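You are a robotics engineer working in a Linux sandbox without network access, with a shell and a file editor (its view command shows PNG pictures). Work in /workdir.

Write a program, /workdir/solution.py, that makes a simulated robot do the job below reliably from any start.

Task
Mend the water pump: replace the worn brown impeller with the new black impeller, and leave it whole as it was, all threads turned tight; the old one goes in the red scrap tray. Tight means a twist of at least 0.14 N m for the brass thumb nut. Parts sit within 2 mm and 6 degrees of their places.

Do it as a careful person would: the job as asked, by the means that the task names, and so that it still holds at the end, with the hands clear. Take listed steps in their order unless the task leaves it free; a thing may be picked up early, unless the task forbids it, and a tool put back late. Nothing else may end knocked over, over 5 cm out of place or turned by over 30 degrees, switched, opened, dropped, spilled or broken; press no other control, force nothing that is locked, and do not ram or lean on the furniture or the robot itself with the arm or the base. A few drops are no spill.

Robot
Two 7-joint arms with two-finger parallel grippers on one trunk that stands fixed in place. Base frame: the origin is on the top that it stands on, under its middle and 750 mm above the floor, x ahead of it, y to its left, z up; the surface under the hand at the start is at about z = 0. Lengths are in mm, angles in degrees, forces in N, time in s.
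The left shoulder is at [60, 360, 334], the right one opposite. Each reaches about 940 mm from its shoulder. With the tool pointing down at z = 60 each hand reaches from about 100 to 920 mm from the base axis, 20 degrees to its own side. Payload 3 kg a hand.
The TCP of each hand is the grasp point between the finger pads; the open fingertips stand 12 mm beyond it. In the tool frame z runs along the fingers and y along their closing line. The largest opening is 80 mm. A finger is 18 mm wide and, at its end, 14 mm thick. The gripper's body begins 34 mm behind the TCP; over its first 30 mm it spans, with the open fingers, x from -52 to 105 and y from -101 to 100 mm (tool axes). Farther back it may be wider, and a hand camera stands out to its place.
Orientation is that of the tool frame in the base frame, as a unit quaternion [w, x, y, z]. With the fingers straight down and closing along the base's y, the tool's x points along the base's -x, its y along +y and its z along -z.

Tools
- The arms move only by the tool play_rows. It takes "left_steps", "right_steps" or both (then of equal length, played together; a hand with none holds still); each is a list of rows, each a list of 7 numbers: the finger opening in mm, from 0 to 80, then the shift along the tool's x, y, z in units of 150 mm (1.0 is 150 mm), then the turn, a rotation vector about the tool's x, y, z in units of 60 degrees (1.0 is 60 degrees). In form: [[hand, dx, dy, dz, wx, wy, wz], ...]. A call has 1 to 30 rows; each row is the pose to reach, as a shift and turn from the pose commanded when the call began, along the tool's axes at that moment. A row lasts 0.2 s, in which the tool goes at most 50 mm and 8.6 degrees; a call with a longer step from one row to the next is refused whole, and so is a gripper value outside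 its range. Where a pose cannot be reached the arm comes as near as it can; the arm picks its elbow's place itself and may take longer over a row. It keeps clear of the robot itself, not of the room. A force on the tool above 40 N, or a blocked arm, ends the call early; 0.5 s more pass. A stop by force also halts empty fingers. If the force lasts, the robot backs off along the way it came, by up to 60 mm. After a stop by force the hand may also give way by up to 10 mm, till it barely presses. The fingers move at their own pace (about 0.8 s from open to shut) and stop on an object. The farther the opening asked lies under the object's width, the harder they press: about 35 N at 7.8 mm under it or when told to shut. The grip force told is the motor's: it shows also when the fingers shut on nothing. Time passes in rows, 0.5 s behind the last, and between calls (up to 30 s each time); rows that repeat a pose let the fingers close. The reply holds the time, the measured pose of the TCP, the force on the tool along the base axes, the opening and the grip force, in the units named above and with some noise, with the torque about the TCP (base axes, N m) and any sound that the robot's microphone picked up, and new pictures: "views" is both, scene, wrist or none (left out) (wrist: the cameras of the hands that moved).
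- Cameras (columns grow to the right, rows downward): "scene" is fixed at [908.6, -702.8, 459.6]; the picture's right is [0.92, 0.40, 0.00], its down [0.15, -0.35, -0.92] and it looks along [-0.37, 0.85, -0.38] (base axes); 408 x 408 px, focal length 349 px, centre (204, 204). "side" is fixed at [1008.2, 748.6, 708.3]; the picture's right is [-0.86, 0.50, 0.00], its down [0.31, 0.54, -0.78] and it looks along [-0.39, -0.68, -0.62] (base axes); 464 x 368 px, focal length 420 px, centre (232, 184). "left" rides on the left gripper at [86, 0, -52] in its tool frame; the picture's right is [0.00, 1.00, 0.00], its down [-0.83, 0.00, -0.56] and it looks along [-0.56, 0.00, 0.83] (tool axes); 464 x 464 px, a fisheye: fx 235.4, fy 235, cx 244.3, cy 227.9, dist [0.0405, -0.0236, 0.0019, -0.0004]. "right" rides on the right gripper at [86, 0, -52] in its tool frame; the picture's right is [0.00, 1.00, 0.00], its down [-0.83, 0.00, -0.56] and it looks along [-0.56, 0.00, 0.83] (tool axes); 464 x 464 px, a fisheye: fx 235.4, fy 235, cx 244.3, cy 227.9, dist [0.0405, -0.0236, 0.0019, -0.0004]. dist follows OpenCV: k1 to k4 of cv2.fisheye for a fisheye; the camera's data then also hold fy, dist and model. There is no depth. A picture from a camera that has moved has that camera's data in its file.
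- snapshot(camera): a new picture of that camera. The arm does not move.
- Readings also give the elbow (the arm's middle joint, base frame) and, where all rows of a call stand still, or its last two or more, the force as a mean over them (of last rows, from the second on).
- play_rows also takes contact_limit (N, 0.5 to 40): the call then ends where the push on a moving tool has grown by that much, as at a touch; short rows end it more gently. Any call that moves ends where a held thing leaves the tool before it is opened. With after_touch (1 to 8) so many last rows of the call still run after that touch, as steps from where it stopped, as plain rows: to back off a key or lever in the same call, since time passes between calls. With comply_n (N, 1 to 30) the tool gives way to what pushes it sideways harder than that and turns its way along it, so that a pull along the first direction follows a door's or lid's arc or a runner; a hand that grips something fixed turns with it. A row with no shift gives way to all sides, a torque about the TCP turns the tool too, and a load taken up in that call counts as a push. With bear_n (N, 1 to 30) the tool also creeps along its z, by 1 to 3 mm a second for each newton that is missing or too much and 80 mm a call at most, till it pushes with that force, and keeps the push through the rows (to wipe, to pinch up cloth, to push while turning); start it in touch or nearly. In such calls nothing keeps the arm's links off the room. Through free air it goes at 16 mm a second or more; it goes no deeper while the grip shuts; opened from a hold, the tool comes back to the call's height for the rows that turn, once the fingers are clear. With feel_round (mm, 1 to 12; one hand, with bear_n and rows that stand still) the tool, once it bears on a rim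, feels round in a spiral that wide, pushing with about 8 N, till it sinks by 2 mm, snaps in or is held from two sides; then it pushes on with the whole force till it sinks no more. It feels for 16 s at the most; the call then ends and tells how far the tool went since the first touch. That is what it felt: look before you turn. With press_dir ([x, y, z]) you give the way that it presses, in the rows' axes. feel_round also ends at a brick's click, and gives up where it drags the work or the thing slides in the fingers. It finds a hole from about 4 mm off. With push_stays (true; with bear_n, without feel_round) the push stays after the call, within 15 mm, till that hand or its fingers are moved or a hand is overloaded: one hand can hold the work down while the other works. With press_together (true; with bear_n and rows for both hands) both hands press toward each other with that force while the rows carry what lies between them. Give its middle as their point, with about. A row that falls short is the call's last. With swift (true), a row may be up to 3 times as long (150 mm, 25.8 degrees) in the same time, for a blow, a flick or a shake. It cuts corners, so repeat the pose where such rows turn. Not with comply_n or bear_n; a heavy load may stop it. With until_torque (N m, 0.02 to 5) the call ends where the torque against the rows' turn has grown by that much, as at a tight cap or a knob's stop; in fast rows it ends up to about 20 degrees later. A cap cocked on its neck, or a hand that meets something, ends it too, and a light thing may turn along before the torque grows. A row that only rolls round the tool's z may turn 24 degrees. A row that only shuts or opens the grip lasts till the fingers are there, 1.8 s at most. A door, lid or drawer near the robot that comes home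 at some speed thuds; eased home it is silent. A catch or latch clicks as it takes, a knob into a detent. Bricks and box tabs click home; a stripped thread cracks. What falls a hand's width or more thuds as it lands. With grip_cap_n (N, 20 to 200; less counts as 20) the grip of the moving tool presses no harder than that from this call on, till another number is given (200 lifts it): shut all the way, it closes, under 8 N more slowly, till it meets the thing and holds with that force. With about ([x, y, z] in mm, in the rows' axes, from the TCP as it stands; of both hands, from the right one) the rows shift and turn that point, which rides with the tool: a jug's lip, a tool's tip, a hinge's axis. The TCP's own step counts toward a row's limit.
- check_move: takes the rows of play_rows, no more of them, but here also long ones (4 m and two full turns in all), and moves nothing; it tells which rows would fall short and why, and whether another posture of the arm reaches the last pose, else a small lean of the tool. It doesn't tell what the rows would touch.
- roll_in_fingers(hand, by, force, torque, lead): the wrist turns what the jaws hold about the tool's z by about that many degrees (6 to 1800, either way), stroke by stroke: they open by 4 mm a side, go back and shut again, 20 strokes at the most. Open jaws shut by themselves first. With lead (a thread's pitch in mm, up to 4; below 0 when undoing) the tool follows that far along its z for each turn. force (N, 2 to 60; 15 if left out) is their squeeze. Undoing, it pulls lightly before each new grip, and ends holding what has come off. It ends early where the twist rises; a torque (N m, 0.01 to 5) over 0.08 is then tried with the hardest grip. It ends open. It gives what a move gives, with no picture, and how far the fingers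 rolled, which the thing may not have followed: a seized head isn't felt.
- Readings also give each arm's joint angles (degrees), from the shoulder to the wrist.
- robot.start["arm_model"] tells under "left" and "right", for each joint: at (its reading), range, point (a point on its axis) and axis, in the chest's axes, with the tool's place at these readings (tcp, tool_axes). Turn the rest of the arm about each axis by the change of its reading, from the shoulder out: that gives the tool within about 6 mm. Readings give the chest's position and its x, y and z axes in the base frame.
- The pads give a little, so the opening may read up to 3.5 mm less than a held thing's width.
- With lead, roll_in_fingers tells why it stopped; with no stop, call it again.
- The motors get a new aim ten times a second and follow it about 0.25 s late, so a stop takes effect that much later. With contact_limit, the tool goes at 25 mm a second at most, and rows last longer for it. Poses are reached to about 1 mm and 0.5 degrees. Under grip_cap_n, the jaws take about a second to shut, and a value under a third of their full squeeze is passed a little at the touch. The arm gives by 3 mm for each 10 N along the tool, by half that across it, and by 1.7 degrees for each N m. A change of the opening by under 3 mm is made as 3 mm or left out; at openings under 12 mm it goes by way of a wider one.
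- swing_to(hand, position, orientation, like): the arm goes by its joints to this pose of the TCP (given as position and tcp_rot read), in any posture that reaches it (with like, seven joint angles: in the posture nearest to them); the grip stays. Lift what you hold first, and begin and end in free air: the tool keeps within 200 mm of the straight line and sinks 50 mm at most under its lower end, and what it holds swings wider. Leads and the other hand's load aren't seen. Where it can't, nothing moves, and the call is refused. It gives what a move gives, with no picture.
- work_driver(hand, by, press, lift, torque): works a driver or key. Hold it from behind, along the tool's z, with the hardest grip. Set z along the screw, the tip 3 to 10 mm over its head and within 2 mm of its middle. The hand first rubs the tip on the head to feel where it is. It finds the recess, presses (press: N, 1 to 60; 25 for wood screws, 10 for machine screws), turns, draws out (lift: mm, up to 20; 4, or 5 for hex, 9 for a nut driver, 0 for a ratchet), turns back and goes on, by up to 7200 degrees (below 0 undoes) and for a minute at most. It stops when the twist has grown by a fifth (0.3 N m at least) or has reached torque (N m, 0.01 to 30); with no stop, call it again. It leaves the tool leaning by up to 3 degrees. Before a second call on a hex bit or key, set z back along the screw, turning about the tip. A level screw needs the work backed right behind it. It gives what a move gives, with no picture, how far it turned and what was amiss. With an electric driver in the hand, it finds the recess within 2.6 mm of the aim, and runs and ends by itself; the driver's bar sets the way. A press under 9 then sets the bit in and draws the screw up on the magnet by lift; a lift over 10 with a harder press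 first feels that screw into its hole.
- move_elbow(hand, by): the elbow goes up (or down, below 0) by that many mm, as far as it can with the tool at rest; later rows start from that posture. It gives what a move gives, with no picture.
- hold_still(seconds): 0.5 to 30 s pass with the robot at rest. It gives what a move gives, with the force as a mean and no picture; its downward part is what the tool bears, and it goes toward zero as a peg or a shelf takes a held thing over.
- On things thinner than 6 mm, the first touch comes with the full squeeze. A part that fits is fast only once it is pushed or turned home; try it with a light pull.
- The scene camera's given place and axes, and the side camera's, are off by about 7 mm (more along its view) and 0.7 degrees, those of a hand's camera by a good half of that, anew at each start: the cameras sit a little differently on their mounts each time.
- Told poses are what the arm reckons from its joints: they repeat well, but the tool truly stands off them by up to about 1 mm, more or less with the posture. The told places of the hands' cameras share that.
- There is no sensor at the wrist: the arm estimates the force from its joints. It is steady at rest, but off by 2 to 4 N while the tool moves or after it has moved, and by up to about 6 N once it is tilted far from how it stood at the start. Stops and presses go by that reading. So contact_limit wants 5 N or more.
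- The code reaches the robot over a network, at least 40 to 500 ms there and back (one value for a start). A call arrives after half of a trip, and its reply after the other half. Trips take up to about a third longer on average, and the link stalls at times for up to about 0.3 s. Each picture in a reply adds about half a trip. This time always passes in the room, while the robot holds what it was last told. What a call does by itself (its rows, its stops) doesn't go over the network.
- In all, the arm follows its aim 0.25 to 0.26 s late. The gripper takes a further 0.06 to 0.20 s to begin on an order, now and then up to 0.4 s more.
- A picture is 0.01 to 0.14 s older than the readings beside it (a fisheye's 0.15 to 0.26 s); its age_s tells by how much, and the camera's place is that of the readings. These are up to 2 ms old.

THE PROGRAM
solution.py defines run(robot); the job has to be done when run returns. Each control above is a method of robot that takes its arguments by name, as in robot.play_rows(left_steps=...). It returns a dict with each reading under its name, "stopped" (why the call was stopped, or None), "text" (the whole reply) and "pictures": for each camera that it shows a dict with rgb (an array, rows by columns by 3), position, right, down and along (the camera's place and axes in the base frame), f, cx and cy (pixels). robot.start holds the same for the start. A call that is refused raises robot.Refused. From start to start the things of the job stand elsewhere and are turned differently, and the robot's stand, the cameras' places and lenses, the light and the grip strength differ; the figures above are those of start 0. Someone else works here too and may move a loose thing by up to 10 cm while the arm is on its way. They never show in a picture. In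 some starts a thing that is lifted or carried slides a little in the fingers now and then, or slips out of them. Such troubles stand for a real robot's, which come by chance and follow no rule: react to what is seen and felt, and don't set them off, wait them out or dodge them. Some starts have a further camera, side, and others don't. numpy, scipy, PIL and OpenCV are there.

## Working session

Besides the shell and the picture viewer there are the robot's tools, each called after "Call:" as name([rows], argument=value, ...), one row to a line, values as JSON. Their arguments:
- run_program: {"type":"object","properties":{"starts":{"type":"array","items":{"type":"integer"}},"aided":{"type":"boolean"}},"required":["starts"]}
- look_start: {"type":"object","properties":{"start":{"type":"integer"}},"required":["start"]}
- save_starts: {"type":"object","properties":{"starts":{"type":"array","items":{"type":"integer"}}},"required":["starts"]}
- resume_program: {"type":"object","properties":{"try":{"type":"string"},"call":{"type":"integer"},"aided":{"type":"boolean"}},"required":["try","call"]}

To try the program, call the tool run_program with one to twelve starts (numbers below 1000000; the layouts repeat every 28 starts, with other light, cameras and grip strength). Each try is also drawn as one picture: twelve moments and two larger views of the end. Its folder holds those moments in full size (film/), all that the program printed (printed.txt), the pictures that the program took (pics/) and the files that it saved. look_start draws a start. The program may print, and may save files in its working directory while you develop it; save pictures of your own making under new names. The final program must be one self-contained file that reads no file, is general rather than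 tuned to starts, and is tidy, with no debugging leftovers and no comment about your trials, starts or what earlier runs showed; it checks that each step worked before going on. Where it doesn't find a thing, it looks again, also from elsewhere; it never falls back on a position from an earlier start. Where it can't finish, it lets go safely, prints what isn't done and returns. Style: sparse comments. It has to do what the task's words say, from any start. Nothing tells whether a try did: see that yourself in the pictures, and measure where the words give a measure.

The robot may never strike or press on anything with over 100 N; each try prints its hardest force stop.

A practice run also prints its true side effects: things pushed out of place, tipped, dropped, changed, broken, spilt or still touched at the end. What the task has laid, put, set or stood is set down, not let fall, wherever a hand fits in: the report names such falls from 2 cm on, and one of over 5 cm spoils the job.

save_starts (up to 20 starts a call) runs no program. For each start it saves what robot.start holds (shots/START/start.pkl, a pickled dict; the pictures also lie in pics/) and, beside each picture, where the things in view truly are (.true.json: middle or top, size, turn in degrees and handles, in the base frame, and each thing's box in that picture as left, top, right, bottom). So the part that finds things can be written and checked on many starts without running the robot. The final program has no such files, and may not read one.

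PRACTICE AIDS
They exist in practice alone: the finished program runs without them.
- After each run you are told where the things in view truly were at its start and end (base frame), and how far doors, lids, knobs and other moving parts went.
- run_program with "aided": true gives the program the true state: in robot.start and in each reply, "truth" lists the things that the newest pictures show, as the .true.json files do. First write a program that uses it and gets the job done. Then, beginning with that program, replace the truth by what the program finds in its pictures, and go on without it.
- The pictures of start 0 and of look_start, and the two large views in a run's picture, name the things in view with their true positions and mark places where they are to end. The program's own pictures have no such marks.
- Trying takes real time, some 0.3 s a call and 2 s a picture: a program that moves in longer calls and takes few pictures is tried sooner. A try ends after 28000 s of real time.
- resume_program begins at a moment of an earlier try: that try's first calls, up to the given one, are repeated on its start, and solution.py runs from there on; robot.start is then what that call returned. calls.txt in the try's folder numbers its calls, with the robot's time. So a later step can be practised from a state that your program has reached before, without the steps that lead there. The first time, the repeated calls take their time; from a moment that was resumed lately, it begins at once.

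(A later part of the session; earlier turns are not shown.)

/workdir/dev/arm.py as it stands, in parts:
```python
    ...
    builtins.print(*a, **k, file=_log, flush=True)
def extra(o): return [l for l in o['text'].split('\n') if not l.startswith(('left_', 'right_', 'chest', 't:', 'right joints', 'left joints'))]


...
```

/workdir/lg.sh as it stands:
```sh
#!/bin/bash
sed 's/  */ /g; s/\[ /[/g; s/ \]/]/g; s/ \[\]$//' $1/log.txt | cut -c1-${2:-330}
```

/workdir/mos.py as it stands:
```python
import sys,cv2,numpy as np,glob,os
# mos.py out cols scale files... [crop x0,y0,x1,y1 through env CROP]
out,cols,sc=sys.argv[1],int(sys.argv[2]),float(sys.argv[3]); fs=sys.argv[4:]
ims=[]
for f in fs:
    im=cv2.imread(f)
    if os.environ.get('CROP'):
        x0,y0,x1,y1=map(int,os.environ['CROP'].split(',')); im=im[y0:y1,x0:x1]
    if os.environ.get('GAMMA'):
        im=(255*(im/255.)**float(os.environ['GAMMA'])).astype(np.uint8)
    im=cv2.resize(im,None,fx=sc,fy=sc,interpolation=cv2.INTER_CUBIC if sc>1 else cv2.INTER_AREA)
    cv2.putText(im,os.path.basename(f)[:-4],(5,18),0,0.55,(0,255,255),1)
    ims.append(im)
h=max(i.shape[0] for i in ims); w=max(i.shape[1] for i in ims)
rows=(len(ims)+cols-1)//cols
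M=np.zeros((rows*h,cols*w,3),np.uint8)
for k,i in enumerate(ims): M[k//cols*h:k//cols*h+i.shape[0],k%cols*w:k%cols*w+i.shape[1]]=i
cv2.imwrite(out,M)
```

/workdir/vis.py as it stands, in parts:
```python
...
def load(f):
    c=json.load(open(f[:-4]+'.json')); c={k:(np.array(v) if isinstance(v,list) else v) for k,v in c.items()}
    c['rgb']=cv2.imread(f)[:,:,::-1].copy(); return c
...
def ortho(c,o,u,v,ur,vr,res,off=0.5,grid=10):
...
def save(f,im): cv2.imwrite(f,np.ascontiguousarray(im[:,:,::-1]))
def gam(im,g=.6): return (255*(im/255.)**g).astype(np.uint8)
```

```bash
cd /workdir && for s in 19 4; do echo == $s; ./lg.sh runs/011_start$s 250 | sed -n '/^heading/,$p' | grep -v "pic .*near\|pic .*gripped"; done; grep -h '!' runs/011_start2/log.txt | cut -c1-300
```

```text
== 19
heading 36.0 rel -8.589494786158141 outlet ahead True
 pic 20 ring above [('water pump b', [552.0, 125.0, 63.0], [200.0, 150.0, 125.0], 36.0, 0), ('blue slinger', [552.0, 125.0, 81.0], [32.0, 32.0, 10.0], 36.0, 0)]
ring at t 248.8 p [550.6 123.5 91.3] e [0.22 -0.32 -0.7] [0.04 -0.13 -0.05] y 216/45 f [0.3 0.7 2.7] T [-0.14 -0.21 0.39] w 49.9 gf 0.1 q [8 46 36 105 -127 21 -70]
 gripped t 250.3 p [550.6 123.5 91.3] e [0.22 -0.32 -0.7] [0.04 -0.13 -0.05] y 216/45 f [0.3 0.6 2.5] T [-0.13 -0.23 0.39] w 30.9 gf 38.6 q [8 46 35 105 -127 21 -70]
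 up10 t 251.9 p [550.4 123.6 101.] e [0.02 -0.22 -1.] [-0.01 0.01 -0.07] y 216/45 f [1.2 1.5 1.5] T [-0.06 -0.1 0.27] w 30.9 gf 38.5 q [8 45 35 105 -126 20 -71]
 up t 253.7 p [550.7 123.7 150.3] e [0.32 -0.12 -0.7] [0.04 -0.13 -0.05] y 216/45 f [0.1 1.6 1.4] T [-0.23 -0.33 0.09] w 30.9 gf 38.6 q [8 38 35 108 -117 17 -77]
 pic 23 ring held [('blue slinger', [552.0, 125.0, 140.0], [32.0, 32.0, 10.0], 36.0, 0)]
 put t 263.0 p [487.9 -253. 24.7] e [-0.1 0. 0.2] [0. 0.03 0.] y 0/45 f [-2.5 -0.2 3.] T [0.37 -0.24 -0.22] w 30.9 gf 38.4 q [-7 41 18 112 -4 74 14]
 pic 24 ring put [('blue slinger', [486.0, -253.0, 14.0], [32.0, 32.0, 10.0], 180.0, 0)]
 pic 25 housing above [('water pump b', [552.0, 125.0, 63.0], [200.0, 150.0, 125.0], 36.0, 0), ('cream pump h', [552.0, 125.0, 59.0], [122.0, 102.0, 34.0], 36.0, 0)]
housing at t 275.7 p [550.3 123.6 72.2] e [-0.08 -0.22 -0.8] [-0.16 0.18 0.16] y 216/45 f [0.8 1.3 2.8] T [-0.16 -0.16 0.26] w 80.0 gf 0.1 q [7 50 37 104 -129 22 -70]
 gripped t 277.5 p [550.3 123.5 72.3] e [-0.08 -0.32 -0.7] [-0.16 0.18 0.16] y 216/45 f [1.2 1.3 2.8] T [-0.13 -0.06 0.24] w 59.7 gf 38.8 q [7 50 37 104 -129 22 -70]
 up10 t 279.1 p [550.2 123.4 82.2] e [-0.18 -0.42 -0.8] [-0.19 0.28 0.17] y 216/45 f [1.2 2.3 -0.2] T [-0.16 -0.08 0.01] w 59.7 gf 38.7 q [7 48 37 104 -128 22 -71]
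 ! 280.8 stopped in row 7 (right hand): the held thing left the tool; the commanded pose is now the measured one ['stopped in row 7 (right hand): the held thing left the tool; the commanded pose is now the measured one'] [550. 123.1 139.] [0.5 2.3 2.
 up t 280.8 p [550. 123.1 139.] e [0. 0. 0.] [0. 0. 0.] y 216/45 f [0.5 2.3 2.] T [-0.24 -0.18 0.03] w 29.9 gf 0.1 q [7 40 36 107 -118 18 -77]
 pic 28 housing held [('cream pump h', [552.0, 125.0, 59.0], [122.0, 102.0, 34.0], 36.0, 0)]
 put t 291.2 p [387.5 -242.7 40.1] e [-0.5 0.3 0.6] [0.11 -0.16 -0.04] y 0/45 f [-1.1 -1.6 1.1] T [0.34 -0.24 -0.18] w 0.0 gf 30.4 q [-11 29 24 134 -1 63 16]
 pic 29 housing put [('cream pump h', [552.0, 125.0, 59.0], [122.0, 102.0, 34.0], 36.0, 0)]
 pic 30 cup above [('water pump b', [552.0, 125.0, 63.0], [200.0, 150.0, 125.0], 36.0, 0)]
cup at t 304.9 p [549.7 124.6 64.4] e [-0.68 0.78 5.4] [0.14 -0.26 0.11] y 216/45 f [-1. 1. 11.9] T [-0.06 -0.12 0.16] w 75.8 gf 0.0 q [7 51 38 103 -132 24 -69]
 gripped t 306.7 p [550. 124.2 64.5] e [-0.38 0.38 5.5] [0.18 -0.36 0.1] y 216/45 f [-0.8 -0.2 13.2] T [0.15 -0.27 0.21] w 59.7 gf 39.6 q [7 51 38 104 -132 24 -69]
 up10 t 308.3 p [549.7 124. 69.7] e [-0.68 0.18 0.7] [-0.08 0.09 0.04] y 216/45 f [0.8 2.2 -0.6] T [-0.04 -0.27 0.13] w 59.7 gf 39.1 q [6 51 38 104 -130 23 -71]
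 up t 310.9 p [550.1 124.3 152.9] e [-0.28 0.48 0.9] [-0.08 0.09 0.04] y 216/45 f [0.4 2.1 -0.6] T [-0.11 -0.29 0.15] w 59.7 gf 38.7 q [5 39 38 108 -116 19 -79]
 pic 33 cup held [('steel liner ', [552.0, 125.0, 54.0], [54.0, 54.0, 25.0], 36.0, 0)]
 put t 320.1 p [433. -132.2 32.3] e [0. 0.8 6.8] [0.04 0.03 0.11] y 0/45 f [-6.6 -3.9 18.6] T [0.12 -0.18 -0.05] w 59.7 gf 39.0 q [-3 40 27 117 0 69 25]
 pic 34 cup put
 pic 35 imp above [('water pump b', [552.0, 125.0, 63.0], [200.0, 150.0, 125.0], 36.0, 0)]
end t 332.1 p [550.1 123.7 100.9] e [-0.28 -0.12 0.9] [-0.05 -0.16 0.15] y 216/45 f [0.8 2.3 1.8] T [-0.27 0.04 0.13] w 69.7 gf 0.1 q [4 47 40 106 -126 23 -74]
== 4
heading -197.0 rel -234.7277781469569 outlet ahead True
 pic 20 ring above [('water pump b', [546.0, 15.0, 63.0], [200.0, 150.0, 125.0], 163.0, 0), ('blue slinger', [546.0, 14.0, 81.0], [32.0, 32.0, 10.0], 163.0, 0)]
ring at t 250.2 p [547.6 14.3 91.9] e [-0.31 -0.12 -0.1] [0.21 0.01 0.36] y -17/45 f [-0.8 -0.9 0.7] T [0.1 -0.14 -0.09] w 50.0 gf 0.1 q [2 56 36 82 4 80 47]
 gripped t 251.7 p [547.8 14.3 92.3] e [-0.11 -0.12 0.3] [0.21 -0.09 0.1] y -17/45 f [-0.1 -0.3 1.1] T [0.06 -0.1 -0.05] w 30.8 gf 41.8 q [2 56 36 82 4 80 47]
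 up10 t 253.2 p [548.1 14.2 102.1] e [0.19 -0.22 0.1] [0.21 -0.09 0.1] y -17/45 f [-1.9 0.2 -0.9] T [0.03 -0.15 0.05] w 30.8 gf 41.3 q [2 55 36 83 4 80 48]
 up t 255.0 p [547.2 14.5 151.5] e [-0.71 0.08 0.5] [0.22 0.01 0.11] y -17/45 f [-0.9 -0.2 0.] T [0.14 -0.13 -0.18] w 30.8 gf 41.5 q [0 50 37 83 6 84 49]
 pic 23 ring held [('blue slinger', [545.0, 15.0, 140.0], [32.0, 32.0, 10.0], 163.0, 0)]
 put t 260.9 p [495.2 -344.4 29.] e [3.2 0.6 4.5] [-0.04 -1.21 -0.11] y 0/45 f [1.2 -0.9 7.9] T [0.09 -0.68 -0.13] w 30.8 gf 41.9 q [-25 42 27 113 -16 75 14]
 pic 24 ring put [('blue slinger', [493.0, -345.0, 14.0], [32.0, 32.0, 10.0], 180.0, 0)]
 pic 25 housing above [('water pump b', [546.0, 15.0, 63.0], [200.0, 150.0, 125.0], 163.0, 0), ('cream pump h', [546.0, 14.0, 59.0], [122.0, 102.0, 34.0], 163.0, 0)]
housing at t 270.8 p [547.8 14.4 73.3] e [-0.11 -0.02 0.3] [0.17 -0.09 -0.] y -17/45 f [-0.9 0.7 1.4] T [0. -0.29 0.22] w 79.8 gf 0.0 q [3 58 35 82 3 78 47]
 gripped t 272.4 p [547.8 14.3 73.4] e [-0.11 -0.12 0.4] [0.17 -0.09 -0.] y -17/45 f [-0.6 0.8 1.4] T [-0.03 -0.22 0.25] w 59.8 gf 40.9 q [3 58 35 82 3 78 47]
 up10 t 273.9 p [547.5 14.1 83.4] e [-0.41 -0.32 0.4] [0.17 -0.09 -0.] y -17/45 f [-1.3 -0.6 -1.4] T [0.11 -0.18 -0.15] w 59.8 gf 41.8 q [2 57 35 82 4 79 47]
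 up t 276.5 p [547.6 13.9 166.] e [-0.31 -0.52 0.] [0.17 -0.09 -0.] y -17/45 f [-1.8 0.8 -2.9] T [0.05 -0.08 -0.13] w 59.8 gf 41.9 q [0 49 37 83 7 85 49]
 pic 28 housing held [('cream pump h', [546.0, 14.0, 151.0], [122.0, 102.0, 34.0], 163.0, 0)]
 put t 282.3 p [392.6 -335. 41.] e [0.6 0. 1.5] [0.09 0.03 0.21] y 0/45 f [-1.3 1.1 5.4] T [0.06 0.17 0.08] w 59.8 gf 42.1 q [-28 30 29 134 -13 66 14]
 pic 29 housing put [('cream pump h', [390.0, -335.0, 26.0], [122.0, 102.0, 34.0], -180.0, 0)]
 pic 30 cup above [('water pump b', [546.0, 15.0, 63.0], [200.0, 150.0, 125.0], 163.0, 0), ('steel liner ', [546.0, 15.0, 54.0], [54.0, 54.0, 25.0], 163.0, 0)]
cup at t 291.3 p [548.1 14.5 59.9] e [0.19 0.08 0.9] [0.1 0.07 -0.22] y -17/45 f [-1. 0.6 0.8] T [0.03 -0.16 0.08] w 75.6 gf 0.1 q [3 59 34 81 4 78 46]
 gripped t 292.8 p [548.2 14.4 59.9] e [0.29 -0.02 0.9] [0.1 0.07 -0.22] y -17/45 f [-1.1 0.7 0.9] T [0.02 -0.16 0.08] w 53.2 gf 41.9 q [3 59 34 81 4 78 46]
 up10 t 294.3 p [548.1 14.5 70.] e [0.19 0.08 1.] [0.1 0.07 -0.22] y -17/45 f [-0.5 -0.6 -0.6] T [0.16 -0.15 -0.28] w 53.2 gf 41.9 q [3 58 34 82 4 78 46]
 ! 295.6 stopped in row 4 (right hand): the held thing left the tool; the commanded pose is now the measured one ['stopped in row 4 (right hand): the held thing left the tool; the commanded pose is now the measured one'] [548.4 14.5 105.8] [-0.8 0.9 
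 up t 295.6 p [548.4 14.5 105.8] e [0. 0. 0.] [0. 0. 0.] y -17/45 f [-0.8 0.9 -0.2] T [0.05 -0.27 -0.17] w 13.6 gf 42.0 q [1 54 36 83 4 80 48]
 pic 33 cup held [('steel liner ', [546.0, 16.0, 54.0], [54.0, 54.0, 25.0], 163.0, 0)]
 ! 298.6 stopped in row 2 (right hand): the force on the tool passed its limit at 41 N (the readings are from after the stop); the commanded pose is now the measured one ['stops so far: 1, the hardest at 41 N', 'stopped in row 2 (right hand): the for
 ! 299.7 stopped in row 3 (right hand): the force on the tool passed its limit at 44 N (the readings are from after the stop); the commanded pose is now the measured one ['stops so far: 2, the hardest at 44 N', 'stopped in row 3 (right hand): the for
 put t 299.7 p [438.4 -218.7 103.5] e [0. 0. 0.] [0. 0. 0.] y -0/45 f [0.2 0.6 3.7] T [-0.21 0.23 0.1] w 13.6 gf 42.3 q [-20 29 36 124 -3 76 21]
 ! 301.1 None ['stops so far: 2, the hardest at 44 N'] [438.3 -218.8 103.4] [-1.4 0.5 0.3]
 ! 302.6 None ['stops so far: 2, the hardest at 44 N'] [436.5 -225.6 99.8] [-1.8 1.3 0.4]
 pic 34 cup put [('steel liner ', [436.0, -219.0, 54.0], [54.0, 54.0, 25.0], -170.0, 0)]
 ! 303.6 None ['stops so far: 2, the hardest at 44 N'] [436.5 -225.9 165.8] [-1.9 0. -0.4]
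 ! 305.6 None ['stops so far: 2, the hardest at 44 N'] [547.9 14.1 165.6] [-1.8 0.4 0.]
 pic 35 imp above [('water pump b', [436.0, -219.0, 63.0], [200.0, 150.0, 125.0], -170.0, 0)]
 ! 307.1 None ['stops so far: 2, the hardest at 44 N'] [547.7 14. 99.9] [-0.9 -0.8 0.6]
end t 307.1 p [547.7 14. 99.9] e [-0.21 -0.42 -0.1] [0.12 0.03 0.15] y -17/45 f [-0.9 -0.8 0.6] T [-0.07 -0.19 0.03] w 70.3 gf 0.0 q [3 55 34 82 5 81 47]
   ! 37.5 stopped in row 24 (right hand): the force on the tool passed its limit at 40 N (the readings are from after the stop); the commanded pose is now the measured one ['stops so far: 1, the hardest at 40 N', 'stopped in row 24 (right hand): the force on the tool passed its limit at 40 N (the re
   ! 44.4 None ['stops so far: 1, the hardest at 40 N'] [394.   21.   71.2] [ 1.5 -2.   0.2]
   ! 51.3 None ['stops so far: 1, the hardest at 40 N'] [394.   21.4  71.1] [0.6 0.6 0.3]
   ! 58.2 None ['stops so far: 1, the hardest at 40 N'] [393.6  21.1  71. ] [ 1.1 -0.7 -0.9]
   ! 59.3 None ['stops so far: 1, the hardest at 40 N'] [393.1  21.8  75.5] [ 0.6  0.1 -0.2]
   ! 60.5 None ['stops so far: 1, the hardest at 40 N'] [393.3  21.4  75.5] [ 1.  -1.7  0.3]
   ! 61.8 None ['stops so far: 1, the hardest at 40 N'] [392.7  21.7  79.5] [ 0.2  0.  -0.4]
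   ! 63.0 None ['stops so far: 1, the hardest at 40 N'] [392.9  21.3  94.6] [ 1.  -0.4 -0.2]
   ! 64.3 None ['stops so far: 1, the hardest at 40 N'] [392.4  20.7 149.3] [-0.5  0.2 -2.1]
   ! 68.0 None ['stops so far: 1, the hardest at 40 N'] [ 550.  -395.2  148.5] [ 0.3  0.4 -1.3]
   ! 69.5 None ['stops so far: 1, the hardest at 40 N'] [ 549.7 -394.2   39.3] [-0.5  1.  -0.8]
   ! 70.9 None ['stops so far: 1, the hardest at 40 N'] [ 549.9 -393.9   28.9] [-1.  -0.6 -0.5]
   ! 72.2 None ['stops so far: 1, the hardest at 40 N'] [ 549.9 -393.9   28. ] [-0.8 -0.3 -1.6]
   ! 73.4 None ['stops so far: 1, the hardest at 40 N'] [ 549.3 -394.4   89.2] [ 0.2 -0.2 -0.9]
   ! 75.2 None ['stops so far: 1, the hardest at 40 N'] [ 548.6 -394.4  148.9] [ 0.7  0.1 -1.4]
   ! 78.1 None ['stops so far: 1, the hardest at 40 N'] [428.3 -50.4 150. ] [0.4 0.2 1.2]
   ! 79.7 None ['stops so far: 1, the hardest at 40 N'] [427.5 -49.7 110.1] [-0.2  0.1 -0.6]
   ! 81.4 None ['stops so far: 1, the hardest at 40 N'] [428.  -50.5  71.5] [1.2 0.6 0.2]
   ! 82.7 None ['stops so far: 1, the hardest at 40 N'] [427.8 -50.5  71.4] [1.3 0.5 0.4]
   ! 84.8 None ['stops so far: 1, the hardest at 40 N'] [427.8 -50.5  71.5] [0.4 0.1 1.1]
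   ! 86.3 None ['stops so far: 1, the hardest at 40 N'] [427.8 -50.5  71.5] [-0.1  0.2  1. ]
   ! 88.1 None ['stops so far: 1, the hardest at 40 N'] [428.4 -50.6  71.2] [-0.3 -0.1 -0.4]
   ! 89.4 None ['stops so far: 1, the hardest at 40 N'] [428.3 -50.5  71.2] [-0.2  0.4 -0.4]
   ! 91.4 None ['stops so far: 1, the hardest at 40 N'] [428.2 -50.2  71.3] [0.5 0.4 0.3]
   ! 92.7 None ['stops so far: 1, the hardest at 40 N'] [428.2 -50.2  71.3] [0.4 0.2 0.4]
   ! 94.0 None ['stops so far: 1, the hardest at 40 N'] [428.5 -50.4  72. ] [ 1.9 -0.5 -0.3]
   ! 100.8 None ['stops so far: 1, the hardest at 40 N'] [428.  -50.1  71.8] [-0.1  0.3  0.4]
   ! 107.7 None ['stops so far: 1, the hardest at 40 N'] [427.9 -51.1  71.6] [ 0.8 -1.  -0.4]
   ! 114.5 None ['stops so far: 1, the hardest at 40 N'] [427.6 -50.5  71.3] [ 0.1  0.1 -0.1]
   ! 121.4 None ['stops so far: 1, the hardest at 40 N'] [427.5 -50.3  71.8] [-0.7  0.6 -1. ]
   ! 122.4 None ['stops so far: 1, the hardest at 40 N'] [427.6 -50.2  75.6] [ 0.5 -0.3 -0.8]
   ! 123.7 None ['stops so far: 1, the hardest at 40 N'] [427.7 -50.5  75.4] [ 1.4 -1.6 -0.3]
   ! 124.9 None ['stops so far: 1, the hardest at 40 N'] [427.9 -50.6  79.6] [ 1.2  0.1 -0.9]
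   ! 126.2 None ['stops so far: 1, the hardest at 40 N'] [428.1 -50.3  94.3] [0.9 0.6 1.2]
   ! 127.5 None ['stops so far: 1, the hardest at 40 N'] [427.8 -51.1 149.3] [-1.  -0.6  0.4]
   ! 130.4 None ['stops so far: 1, the hardest at 40 N'] [ 549.2 -344.9  149.7] [-0.2 -0.1 -0.2]
   ! 131.8 None ['stops so far: 1, the hardest at 40 N'] [ 549.5 -344.    39.4] [ 1.1  0.4 -0.9]
   ! 133.3 None ['stops so far: 1, the hardest at 40 N'] [ 549.6 -344.    29. ] [ 1.  -0.4 -0.1]
   ! 134.7 None ['stops so far: 1, the hardest at 40 N'] [ 549.3 -343.8   27.7] [ 1.  -0.6 -0.5]
   ! 136.0 None ['stops so far: 1, the hardest at 40 N'] [ 549.2 -344.6   89. ] [ 0.1  1.  -1.1]
   ! 137.8 None ['stops so far: 1, the hardest at 40 N'] [ 548.7 -344.7  148.7] [ 1.3 -1.1 -0.8]
   ! 142.6 None ['stops so far: 1, the hardest at 40 N'] [ 526.4 -103.8  149.7] [0.6 0.2 0.3]
   ! 145.1 None ['stops so far: 1, the hardest at 40 N'] [518.   -6.3 149.9] [0.7 1.2 0.6]
   ! 146.6 None ['stops so far: 1, the hardest at 40 N'] [517.8  -6.3 109.4] [-0.5 -0.8  1. ]
   ! 148.3 None ['stops so far: 1, the hardest at 40 N'] [517.8  -6.6  71.4] [ 0.8  0.1 -0.6]
   ! 149.8 None ['stops so far: 1, the hardest at 40 N'] [517.7  -6.6  71.2] [ 0.7 -0.1 -0.4]
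   ! 151.8 None ['stops so far: 1, the hardest at 40 N'] [517.5  -6.7  71.3] [ 1.5  1.3 -0.3]
   ! 153.1 None ['stops so far: 1, the hardest at 40 N'] [517.5  -6.7  71.2] [ 1.3  1.4 -0.8]
   ! 155.3 None ['stops so far: 1, the hardest at 40 N'] [517.5  -5.4  71.8] [ 2.6  0.9 -0.2]
   ! 156.7 None ['stops so far: 1, the hardest at 40 N'] [517.5  -6.3  71.8] [ 1.2 -0.8  0.3]
   ! 158.8 None ['stops so far: 1, the hardest at 40 N'] [517.2  -6.4  71.9] [-3.2 -1.7  0.4]
   ! 160.6 None ['stops so far: 1, the hardest at 40 N'] [517.2  -6.5  71.8] [-0.2  0.3 -1.3]
   ! 161.8 None ['stops so far: 1, the hardest at 40 N'] [518.4  -6.   71.7] [-0.1 -1.  -0.5]
   ! 168.7 None ['stops so far: 1, the hardest at 40 N'] [518.6  -6.4  72.2] [ 1.1  0.1 -0.2]
   ! 175.6 None ['stops so far: 1, the hardest at 40 N'] [518.5  -6.4  72.4] [ 0.   0.9 -0.5]
   ! 182.5 None ['stops so far: 1, the hardest at 40 N'] [518.3  -6.2  72.2] [-0.3  0.5 -0.3]
   ! 189.3 None ['stops so far: 1, the hardest at 40 N'] [517.7  -6.3  71.5] [ 1.3 -1.1 -1.2]
   ! 190.3 None ['stops so far: 1, the hardest at 40 N'] [517.6  -6.4  76. ] [ 1.5 -0.4 -0.7]
   ! 191.6 None ['stops so far: 1, the hardest at 40 N'] [517.7  -6.3  75.8] [ 1.4 -0.3 -0.7]
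   ! 192.8 None ['stops so far: 1, the hardest at 40 N'] [517.7  -6.8  79.8] [ 1.6  0.1 -1.6]
   ! 194.1 None ['stops so far: 1, the hardest at 40 N'] [517.7  -6.5  94.7] [ 0.5  0.5 -1.5]
   ! 195.4 None ['stops so far: 1, the hardest at 40 N'] [517.7  -6.7 149.5] [ 0.4  0.4 -1.1]
   ! 198.7 None ['stops so far: 1, the hardest at 40 N'] [ 504.6 -394.4  149. ] [ 0.6  0.7 -0.9]
   ! 200.1 None ['stops so far: 1, the hardest at 40 N'] [ 504.6 -394.3   39.7] [ 0.  -0.2  0.3]
   ! 201.6 None ['stops so far: 1, the hardest at 40 N'] [ 504.5 -394.1   29.5] [-0.6 -0.5  2.2]
   ! 202.9 None ['stops so far: 1, the hardest at 40 N'] [ 504.6 -394.4   28.4] [ 0.4 -0.5 -0.3]
   ! 204.1 None ['stops so far: 1, the hardest at 40 N'] [ 504.3 -394.2   89.4] [ 1.  -0.1 -0.3]
   ! 205.9 None ['stops so far: 1, the hardest at 40 N'] [ 504.5 -394.8  148.9] [-0.1  0.6  2. ]
   ! 210.2 None ['stops so far: 1, the hardest at 40 N'] [482.1  65.2 149.6] [-0.8 -0.5  0. ]
   ! 211.9 None ['stops so far: 1, the hardest at 40 N'] [481.9  65.7 110.2] [ 0.1  0.7 -1.8]
   ! 213.7 None ['stops so far: 1, the hardest at 40 N'] [482.6  65.9  71.4] [ 0.6 -0.2 -1.2]
   ! 215.1 None ['stops so far: 1, the hardest at 40 N'] [482.8  65.8  71.6] [ 1.  -1.  -0.5]
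   ! 217.2 None ['stops so far: 1, the hardest at 40 N'] [482.6  65.4  71.7] [ 0.1 -0.4  0.3]
   ! 218.9 None ['stops so far: 1, the hardest at 40 N'] [482.6  65.4  71.6] [ 0.  -0.6  0.1]
   ! 220.8 None ['stops so far: 1, the hardest at 40 N'] [482.5  66.1  71.8] [-0.9  0.  -1. ]
   ! 222.2 None ['stops so far: 1, the hardest at 40 N'] [482.9  65.1  71.7] [-1.  -1.1 -1.1]
   ! 224.3 None ['stops so far: 1, the hardest at 40 N'] [482.9  65.1  71.9] [ 1.5  0.4 -0.1]
   ! 225.5 None ['stops so far: 1, the hardest at 40 N'] [482.9  65.1  71.8] [ 1.5  0.2 -0.3]
   ! 226.9 None ['stops so far: 1, the hardest at 40 N'] [483.2  65.   71.7] [-1.1 -0.5  0.5]
   ! 233.8 None ['stops so far: 1, the hardest at 40 N'] [482.5  65.9  72. ] [-1.3 -2.1 -0.8]
   ! 240.7 None ['stops so far: 1, the hardest at 40 N'] [482.1  66.2  72.4] [ 1.3  1.5 -1.1]
   ! 247.6 None ['stops so far: 1, the hardest at 40 N'] [482.2  66.1  71.8] [ 0.4  1.6 -0.2]
   ! 254.4 None ['stops so far: 1, the hardest at 40 N'] [482.1  65.4  72.4] [0.3 0.1 1.1]
   ! 255.5 None ['stops so far: 1, the hardest at 40 N'] [483.   65.7  75.4] [ 2.1 -0.2  0.9]
   ! 256.8 None ['stops so far: 1, the hardest at 40 N'] [482.9  65.7  75.3] [1.7 0.1 0.8]
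   ! 258.0 None ['stops so far: 1, the hardest at 40 N'] [482.9  65.7  75.3] [ 5.   3.  -8.4]
   ! 259.8 None ['stops so far: 1, the hardest at 40 N'] [482.9  65.7  75.3] [2.7 0.1 0.7]
   ! 261.8 None ['stops so far: 1, the hardest at 40 N'] [482.7  65.2  75.4] [ 1.4 -0.4  0.2]
   ! 262.8 None ['stops so far: 1, the hardest at 40 N'] [482.8  65.   71.6] [ 1.6 -0.4 -1.1]
   ! 269.7 None ['stops so far: 1, the hardest at 40 N'] [482.5  64.8  72. ] [ 0.1  0.  -1.4]
   ! 270.7 None ['stops so far: 1, the hardest at 40 N'] [482.3  65.   76.2] [-0.3 -0.3 -1.8]
   ! 272.0 None ['stops so far: 1, the hardest at 40 N'] [483.   64.6  76.2] [ 1.9 -0.4 -1.5]
   ! 273.2 None ['stops so far: 1, the hardest at 40 N'] [483.   64.6  76.2] [  4.2   0.9 -10. ]
   ! 274.3 None ['stops so far: 1, the hardest at 40 N'] [483.   64.6  76.2] [ 1.1 -2.4 -1. ]
   ! 275.7 None ['stops so far: 1, the hardest at 40 N'] [482.6  65.5  76.1] [-0.6 -0.2 -1.4]
   ! 276.7 None ['stops so far: 1, the hardest at 40 N'] [482.8  65.4  71.6] [-1.3 -0.3 -0.3]
   ! 283.6 None ['stops so far: 1, the hardest at 40 N'] [482.5  65.3  71.9] [-0.1 -0.3 -2.2]
   ! 284.7 None ['stops so far: 1, the hardest at 40 N'] [482.4  65.3  75.7] [-0.5 -1.1 -2.1]
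   ! 286.2 None ['stops so far: 1, the hardest at 40 N'] [483.2  64.8  75.9] [ 2.2 -1.2 -2.2]
   ! 287.4 None ['stops so far: 1, the hardest at 40 N'] [483.2  64.8  76. ] [  3.6   1.9 -10.9]
   ! 288.5 None ['stops so far: 1, the hardest at 40 N'] [483.2  64.8  75.9] [ 0.3 -1.2 -2.1]
   ! 289.9 None ['stops so far: 1, the hardest at 40 N'] [483.2  64.8  75.9] [-0.4 -0.9 -2.1]
   ! 291.0 None ['stops so far: 1, the hardest at 40 N'] [483.1  64.7  71.5] [ 0.1  0.1 -1.4]
   ! 297.9 None ['stops so far: 1, the hardest at 40 N'] [482.5  65.4  72.1] [-0.4  1.5 -1. ]
   ! 298.9 None ['stops so far: 1, the hardest at 40 N'] [482.5  65.4  75.3] [ 0.   0.9 -1. ]
   ! 300.1 None ['stops so far: 1, the hardest at 40 N'] [482.9  65.4  76. ] [ 0.1  1.1 -1.1]
   ! 301.4 None ['stops so far: 1, the hardest at 40 N'] [482.9  65.4  76. ] [  3.    4.1 -10.1]
   ! 302.4 None ['stops so far: 1, the hardest at 40 N'] [482.9  65.4  76. ] [ 0.   0.9 -1.1]
   ! 303.9 None ['stops so far: 1, the hardest at 40 N'] [482.9  65.4  75.9] [-0.3  0.9 -1.1]
   ! 304.9 None ['stops so far: 1, the hardest at 40 N'] [482.5  65.5  71.7] [-0.7  0.7 -0.1]
   ! 311.8 None ['stops so far: 1, the hardest at 40 N'] [482.   65.3  71.6] [ 0.1 -0.2 -1.2]
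   ! 312.8 None ['stops so far: 1, the hardest at 40 N'] [482.3  65.2  76. ] [ 0.9  1.1 -0.9]
   ! 314.1 None ['stops so far: 1, the hardest at 40 N'] [482.6  65.2  75.9] [ 1.   1.  -0.7]
   ! 315.3 None ['stops so far: 1, the hardest at 40 N'] [482.6  65.2  76. ] [  3.8   4.3 -10. ]
   ! 316.4 None ['stops so far: 1, the hardest at 40 N'] [482.6  65.2  75.9] [ 0.8  1.3 -0.8]
   ! 317.8 None ['stops so far: 1, the hardest at 40 N'] [482.7  65.2  75.9] [ 0.7  1.3 -0.9]
   ! 318.9 None ['stops so far: 1, the hardest at 40 N'] [482.4  65.5  71.7] [ 1.2  0.7 -1.6]
   ! 325.7 None ['stops so far: 1, the hardest at 40 N'] [481.9  65.4  71.9] [ 0.4  0.9 -1.5]
   ! 326.8 None ['stops so far: 1, the hardest at 40 N'] [482.9  65.3  75.8] [ 0.4  0.3 -1.7]
   ! 328.2 None ['stops so far: 1, the hardest at 40 N'] [482.4  65.8  75.8] [-2.3  0.7 -1.3]
   ! 329.5 None ['stops so far: 1, the hardest at 40 N'] [482.6  65.2  79.7] [ 0.1  0.1 -2.1]
   ! 330.7 None ['stops so far: 1, the hardest at 40 N'] [482.7  64.9  95. ] [ 0.7  0.1 -2. ]
   ! 331.9 None ['stops so far: 1, the hardest at 40 N'] [482.5  64.7 149.7] [-1.1  1.3 -2.6]
   ! 334.9 None ['stops so far: 1, the hardest at 40 N'] [ 339.4 -205.3  149.6] [ 0.7 -0.1 -1.2]
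   ! 336.7 None ['stops so far: 1, the hardest at 40 N'] [ 339.6 -204.6   39.1] [-0.7  0.2 -1.4]
   ! 338.2 None ['stops so far: 1, the hardest at 40 N'] [ 339.1 -204.8   29.3] [-0.1 -0.5  5.7]
   ! 339.9 None ['stops so far: 1, the hardest at 40 N'] [ 338.7 -205.    29.2] [ 0.1 -0.3  0.1]
   ! 341.2 None ['stops so far: 1, the hardest at 40 N'] [ 339.4 -205.3   88.8] [ 0.1  0.7 -1.6]
   ! 342.9 None ['stops so far: 1, the hardest at 40 N'] [ 339.6 -204.7  149. ] [ 0.4 -0.6 -2.3]
   ! 346.3 None ['stops so far: 1, the hardest at 40 N'] [457.    8.1 164.9] [-0.7  0.1 -1. ]
   ! 348.1 None ['stops so far: 1, the hardest at 40 N'] [456.8  11.7 126.5] [-2.1  0.5 -0.3]
   ! 350.2 None ['stops so far: 1, the hardest at 40 N'] [456.7  12.6  92. ] [-0.4  1.1 -1.6]
   ! 352.2 None ['stops so far: 1, the hardest at 40 N'] [456.9  12.3  92.1] [-0.5  1.1 -1.5]
   ! 354.3 None ['stops so far: 1, the hardest at 40 N'] [457.2  12.3 102.3] [-0.6  0.5 -2.2]
   ! 356.4 None ['stops so far: 1, the hardest at 40 N'] [456.8  12.5 151.1] [-1.2  1.1 -1. ]
   ! 359.6 None ['stops so far: 1, the hardest at 40 N'] [ 491.8 -345.4  150.5] [-1.4 -0.2 -2.9]
   ! 361.1 None ['stops so far: 1, the hardest at 40 N'] [ 492.  -344.8   35.4] [-1.8  1.2 -0.5]
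   ! 362.6 None ['stops so far: 1, the hardest at 40 N'] [ 497.1 -344.8   29.3] [ 3.9  0.8 11.5]
   ! 364.5 None ['stops so far: 1, the hardest at 40 N'] [ 497.1 -344.6   29. ] [-0.8  0.2 -1. ]
   ! 365.8 None ['stops so far: 1, the hardest at 40 N'] [ 491.3 -345.    98.9] [-0.2  1.5 -2.6]
   ! 367.6 None ['stops so far: 1, the hardest at 40 N'] [ 491.3 -344.7  164.8] [-1.3  0.9 -2. ]
   ! 371.0 None ['stops so far: 1, the hardest at 40 N'] [457.3  10.9 165.3] [-1.3  0.5 -1.5]
   ! 373.7 None ['stops so far: 1, the hardest at 40 N'] [457.3  12.4 108. ] [-1.4  0.6  0.3]
   ! 375.9 None ['stops so far: 1, the hardest at 40 N'] [457.2  12.1  73.1] [-3.2  0.1  0.1]
   ! 377.8 None ['stops so far: 1, the hardest at 40 N'] [457.4  12.   73.2] [-3.2 -0.2  1. ]
   ! 379.9 None ['stops so far: 1, the hardest at 40 N'] [457.4  11.9  83.2] [-1.2  0.2 -3. ]
   ! 382.8 None ['stops so far: 1, the hardest at 40 N'] [457.1  12.4 166.2] [-1.6  1.5 -1.8]
   ! 385.9 None ['stops so far: 1, the hardest at 40 N'] [ 391.5 -335.4  165.6] [-1.5  1.8 -3. ]
   ! 387.4 None ['stops so far: 1, the hardest at 40 N'] [ 391.8 -334.6   51. ] [-1.8  0.2 -2.2]
   ! 388.9 None ['stops so far: 1, the hardest at 40 N'] [ 391.5 -334.6   40.7] [-3.8  0.6  3. ]
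   ! 390.3 None ['stops so far: 1, the hardest at 40 N'] [ 391.7 -334.6   38.9] [-2.7  1.7 -1.2]
   ! 391.8 None ['stops so far: 1, the hardest at 40 N'] [ 391.8 -334.4   99.6] [-1.1 -0.3 -1.5]
   ! 393.6 None ['stops so far: 1, the hardest at 40 N'] [ 391.9 -334.8  164.9] [-2.1  1.5 -1.3]
   ! 396.2 None ['stops so far: 1, the hardest at 40 N'] [457.4  12.2 165.5] [-0.2  0.  -0.1]
   ! 398.3 None ['stops so far: 1, the hardest at 40 N'] [457.4  11.9  94.5] [-0.7 -0.1  0.2]
   ! 400.4 None ['stops so far: 1, the hardest at 40 N'] [457.2  12.4  59.7] [-2.6 -0.3 -0.1]
   ! 402.4 None ['stops so far: 1, the hardest at 40 N'] [457.3  12.4  59.8] [-2.8 -0.2  0.1]
   ! 404.6 None ['stops so far: 1, the hardest at 40 N'] [457.4  12.3  69.5] [-2.3  0.2 -1. ]
   ! 407.4 None ['stops so far: 1, the hardest at 40 N'] [457.4  11.8 153.2] [-2.7 -0.2 -1.9]
   ! 410.8 None ['stops so far: 1, the hardest at 40 N'] [ 436.6 -224.8  152.4] [-1.4  0.4 -1.6]
   ! 413.0 None ['stops so far: 1, the hardest at 40 N'] [ 436.6 -224.7   36.9] [-2.7  1.5 -1.8]
   ! 414.4 None ['stops so far: 1, the hardest at 40 N'] [ 436.7 -224.9   27.3] [-2.2  1.2  2.9]
   ! 416.1 None ['stops so far: 1, the hardest at 40 N'] [ 436.7 -224.9   27.2] [-1.8  0.9 -1.4]
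   ! 417.3 None ['stops so far: 1, the hardest at 40 N'] [ 436.2 -225.   100.2] [-1.6  0.  -1.8]
   ! 419.1 None ['stops so far: 1, the hardest at 40 N'] [ 436.7 -224.6  165.7] [-1.7  1.2 -1.8]
   ! 421.1 None ['stops so far: 1, the hardest at 40 N'] [457.7  11.7 165.2] [-2.6  1.2 -2. ]
   ! 423.3 None ['stops so far: 1, the hardest at 40 N'] [457.2  12.3 100.9] [-1.   0.2  0.3]
```

```bash
cd /workdir && sed -i "s/'left joints'))/'left joints', 'stops so far'))/" dev/arm.py; grep -m1 'force on the tool' runs/011_start2/log.txt | rev | cut -c1-60 | rev; for s in 0 2 4 19; do echo == $s; ./lg.sh runs/011_start$s 400 | grep -v '!' | grep "^nut\|stroke\|pull" | awk '{printf "%s ", $1; for(i=2;i<=NF;i++){ if($i=="e"){printf "%s %s %s", $(i+1),$(i+2),$(i+3)}; if($i=="y"){printf " y%s", $(i+1)}}; printf " | "; if ($1=="pull") printf "\n"}' | head -12; done; for s in 0 2 3 4 5 6; do ./lg.sh runs/009_start$s 60 | head -7 | cut -c1-52 | tr '\n' '|' | sed 's/\.0//g'; echo; done
```

```text
== 0
nut [0.41 0.29 0.2] y-60/0 | stroke [-0.19 -0.51 0.2] y-26/0 | stroke [0.01 -0.41 0.3] y-26/0 | pull [0.11 -0.01 -0.1] y-48/0 | 
nut [0.12 0.21 0.7] y18/0 | stroke [0.22 -0.49 0.3] y52/0 | stroke [0.42 -0.19 0.1] y52/0 | pull [0.62 -0.49 -4.] y30/0 | 
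pull [0.52 -0.19 -3.5] y30/0 | 
pull [0.72 -0.19 -3.5] y30/0 | 
pull [0.62 -0.69 -3.5] y30/0 | 
pull [0.42 -0.29 -3.7] y30/0 | 
pull [0.22 -0.09 0.3] y30/0 | 
nut [0.89 0.41 0.1] y46/0 | stroke [1.69 -0.69 0.1] y80/0 | stroke [1.99 -0.89 0.7] y80/0 | pull [1.19 0.01 0.7] y68/0 | 
nut [0.38 -0.51 0.3] y198/0 | stroke [1.28 -2.61 0.] y232/0 | stroke [1.58 -2.41 -0.1] y232/0 | pull [0.88 -0.91 -1.4] y210/0 | 
== 2
nut [0.77 -0.03 -0.7] y187/0 | stroke [0.37 -0.13 -0.4] y221/0 | stroke [0.27 -0.23 0.] y221/0 | pull [-0.83 0.67 -0.5] y199/0 | 
nut [-0.6 0.37 -0.5] y191/0 | stroke [-0.8 0.37 -0.5] y225/0 | stroke [-0.4 0.67 -0.7] y225/0 | pull [-0.7 0.27 -0.4] y213/0 | 
nut [-0.67 0.43 -0.6] y-67/0 | stroke [-0.97 0.33 -0.7] y-33/0 | stroke [-1.27 0.63 -0.1] y-33/0 | pull [-0.77 0.23 -0.2] y-45/0 | 
nut [-0.8 1.03 -0.6] y85/0 | stroke [-0.8 0.53 -0.3] y119/0 | stroke [-0.5 0.23 -0.1] y119/0 | pull [-0.5 0.83 -4.7] y97/0 | 
pull [-0.4 -0.27 -3.8] y97/0 | 
pull [-0.2 -0.07 -4.] y97/0 | 
pull [-0.5 0.53 -4.] y97/0 | 
pull [-0.8 0.33 -4.] y97/0 | 
pull [-0.8 0.33 -0.3] y97/0 | 
== 4
nut [-0.02 -0.03 0.2] y-36/0 | stroke [0.28 0.87 0.3] y-2/0 | stroke [0.28 0.77 0.2] y-2/0 | pull [0.08 -0.23 0.4] y-24/0 | 
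nut [-0.01 0.27 0.6] y-32/0 | stroke [-0.31 0.07 0.5] y2/0 | stroke [-0.21 0.17 0.4] y2/0 | pull [-0.31 0.07 0.1] y-10/0 | 
nut [-0.28 0.13 0.1] y70/0 | stroke [-0.58 0.03 0.1] y104/0 | stroke [-0.88 0.33 0.4] y104/0 | pull [-0.28 0.03 -3.7] y92/0 | 
pull [-0.38 0.23 0.6] y92/0 | 
nut [-0.29 -0.27 0.1] y42/0 | stroke [-0.49 -0.37 0.2] y76/0 | stroke [-0.39 -0.17 0.3] y76/0 | pull [-1.09 -0.37 -0.2] y54/0 | 
== 19
nut [-0.34 -0.07 -0.1] y197/0 | stroke [0.16 -0.07 0.1] y231/0 | stroke [0.26 -0.07 -0.3] y231/0 | pull [-0.14 -0.37 0.] y209/0 | 
nut [0.74 -1.15 0.2] y201/0 | stroke [-0.06 -0.55 0.2] y235/0 | stroke [0.04 -0.45 0.4] y235/0 | pull [0.24 -0.35 -0.3] y223/0 | 
nut [-0.16 0.27 -0.4] y-57/0 | stroke [-0.06 0.17 -0.5] y-23/0 | stroke [-0.06 -0.03 -0.9] y-23/0 | pull [-0.36 -0.33 -1.3] y-35/0 | 
nut [-0.14 0.35 -0.6] y95/0 | stroke [-0.24 0.15 -0.8] y129/0 | stroke [0.06 -0.35 -0.6] y129/0 | pull [-0.54 0.05 -1.1] y107/0 | 
8 2.5 1 1 24|loosened 7.8 13 [504, 134, 60] 179 0 24 [0|off 15.2 37 [504, 134, 61] -87 0 24 [0.3 -|off 22.6 56 [504, 134, 62] 61 0 24 [0.2 -0|off 29.9 71 [504, 134, 64] 159 0 24 [-0.1 |off 37.3 83 [504, 134, 65] -108 0 24 [-0.1|off 44.6 95 [504, 134, 65] 6 0 24 [-0.1 0.|
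8 2.5 2 1 24|loosened 9.4 13 [484, 65, 60] 64 0 24.1 [0.2|off 15.9 31 [484, 65, 60] -61 0 24.1 [0.2 0.|off 22.5 54 [484, 65, 61] -161 0 24.1 [0.7 -|off 29 77 [484, 65, 62] 80 0 24.1 [0.1 0.4|off 35.6 92 [484, 65, 62] -55 0 24.1 [-0.3 -|off 42.2 106 [484, 65, 63] -151 0 24.1 [-0.1|
10 3.5 1 1 24|loosened 9.1 12 [522, 135, 60] 82 0 24 [0.|off 16.7 36 [522, 135, 61] 16 0 24 [0.4 -0|off 24.1 58 [522, 135, 63] -71 0 24 [0. 0.|off 31.6 76 [522, 135, 65] -166 0 24 [0.2 |off 39.1 93 [521, 135, 65] -98 0 24 [0.3 0|off 46.6 108 [521, 135, 65] 64 0 24 [0.5 0|
7 2 2 1 24|loosened 7.4 10 [605, 40, 60] -156 0 24.1 [0|off 13.3 26 [605, 40, 60] 21 0 24.1 [0.3 0.1|off 19.2 47 [605, 40, 61] -166 0 24.1 [-0.7 |off 25 68 [605, 40, 61] 24 0 24.1 [0.3 0.2|off 30.9 86 [605, 40, 62] -171 0 24.1 [-0.4 |off 36.7 101 [605, 40, 62] -17 0 24.1 [0.2 0|
8 3.5 2 1 26|loosened 8.5 13 [545, 64, 60] 135 0 26 [-0|off 14.9 34 [545, 64, 60] -53 0 26 [-0.8 1|off 21.4 54 [545, 64, 61] 131 0 26 [-0.2 0|off 27.9 73 [545, 64, 61] -46 0 26 [-0.1 0|off 34.4 89 [545, 64, 62] 131 0 26 [0. 0.8|off 40.8 103 [545, 64, 62] -54 0 26 [-0.6 |
7 2.5 2 2 24|loosened 8.8 11 [592, 170, 60] 151 0 24 [0|off 14.8 29 [592, 170, 60] -48 0 24 [0. 0.|off 20.9 50 [592, 170, 61] 129 0 24 [0. 0.|off 27 71 [592, 170, 61] -55 0 24 [-0.3 |off 33.1 89 [592, 170, 62] 135 0 24 [0.1 -|off 39.2 105 [592, 170, 62] -59 0 24 [0.7 |bash: rev: command not found
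bash: rev: command not found
```

```bash
cd /workdir && ls runs/011_start0/pics/*right.png | wc -l; f=($(ls runs/011_start0/pics/*right.png)); python3 mos.py tmp/a.png 4 0.8 ${f[20]} ${f[22]} ${f[25]} ${f[26]} ${f[28]} ${f[29]} ${f[30]} ${f[31]} ${f[33]} ${f[34]} ${f[35]} ${f[36]}; ls runs/011_start0/pics | head -12 | tr '\n' ' '
```

```text
37
000_left.json 000_left.png 000_right.json 000_right.png 000_scene.json 000_scene.png 000_side.json 000_side.png 003_right.json 003_right.png 006_right.json 006_right.png 
```

View /workdir/tmp/a.png

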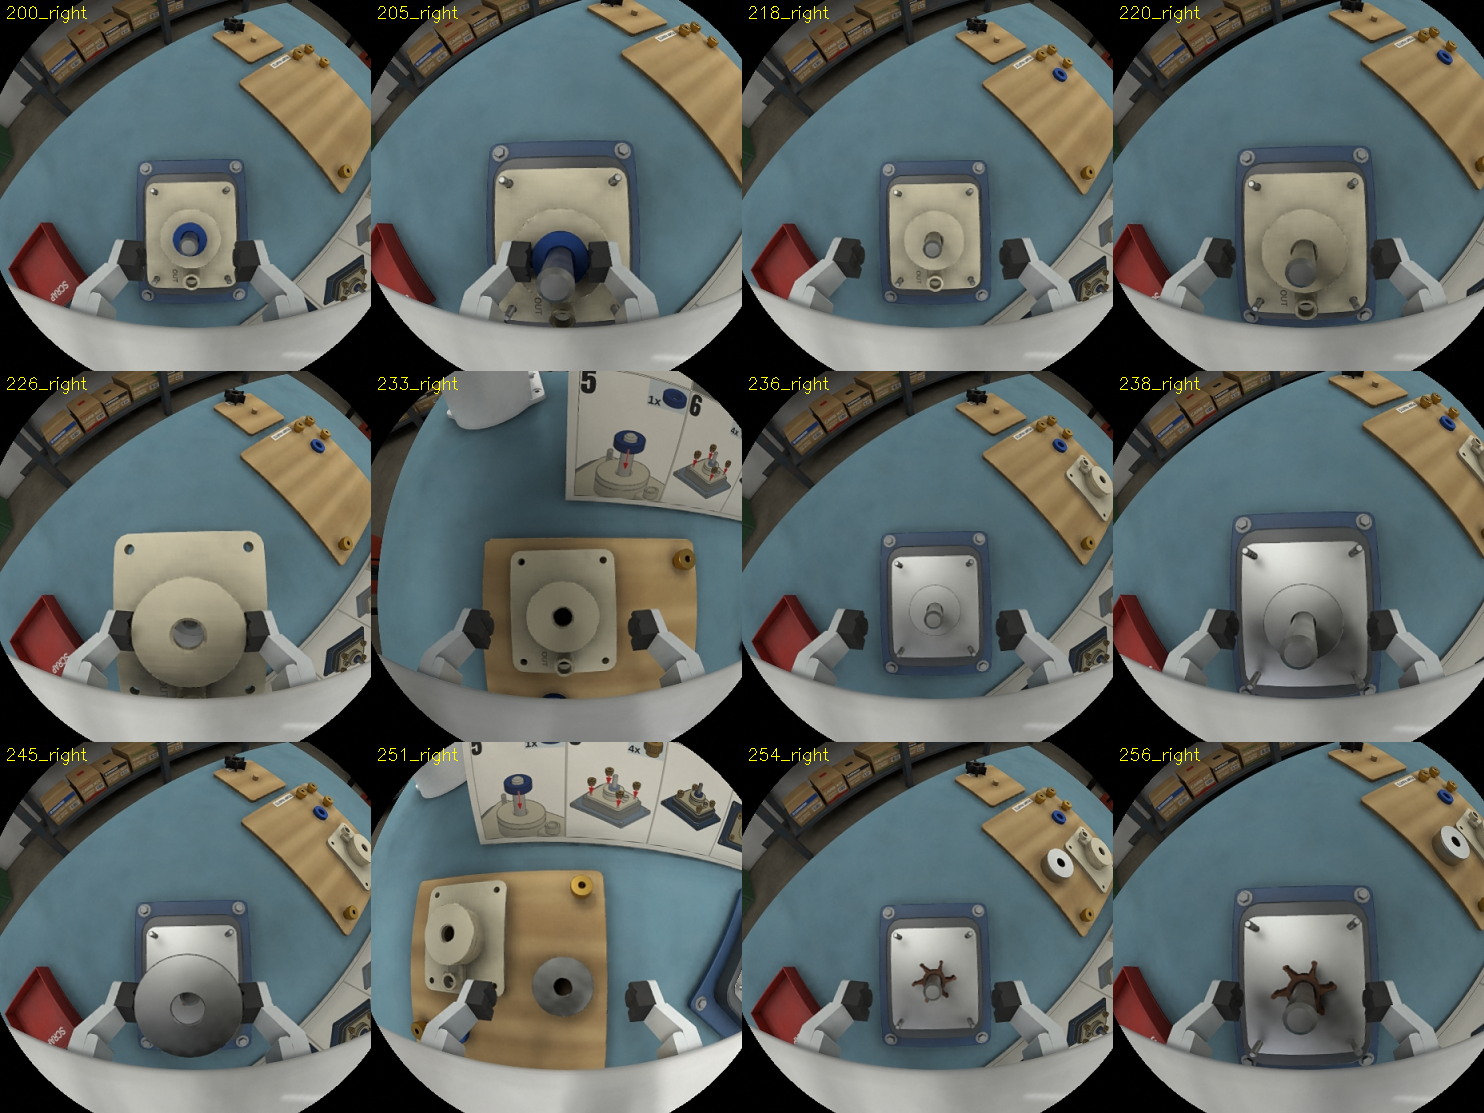

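```bash
cd /workdir && cat > tmp/z.py <<'EOF'
import sys; sys.path.insert(0,'.')
from vis import *
import glob
def o(f,P,yaw,z,r=40,res=.22):
    c=load(f); u=np.array([np.cos(np.radians(yaw)),np.sin(np.radians(yaw)),0]); v=np.array([u[1],-u[0],0])
    return gam(ortho(c,[P[0],P[1],z],u,v,(-r,r),(-r,r),res,grid=0),.7)
f0=sorted(glob.glob('runs/011_start0/pics/*right.png')); f2=sorted(glob.glob('runs/011_start2/pics/*right.png'))
ims=[o(f0[36],(443,137),140,64),o(f2[36],(456,11),27,64),o(f0[36],(443,137),140,125,20,.11),o(f2[36],(456,11),27,125,20,.11)]
ims2=[o(f0[33],(443,137),140,160),o(f0[28],(443,137),140,169),o(f0[23],(443,137),140,145),o(f0[24],(497,-245),0,19)]
save('tmp/a.png',np.vstack([np.hstack(ims),np.hstack(ims2)]))
EOF
python3 tmp/z.py; grep -m1 'force on the tool' runs/011_start2/log.txt | tail -c 60
```

```text
now the measured one'] [394.3  21.4  71.6] [ 1.8 -1.6 -0.2]
```

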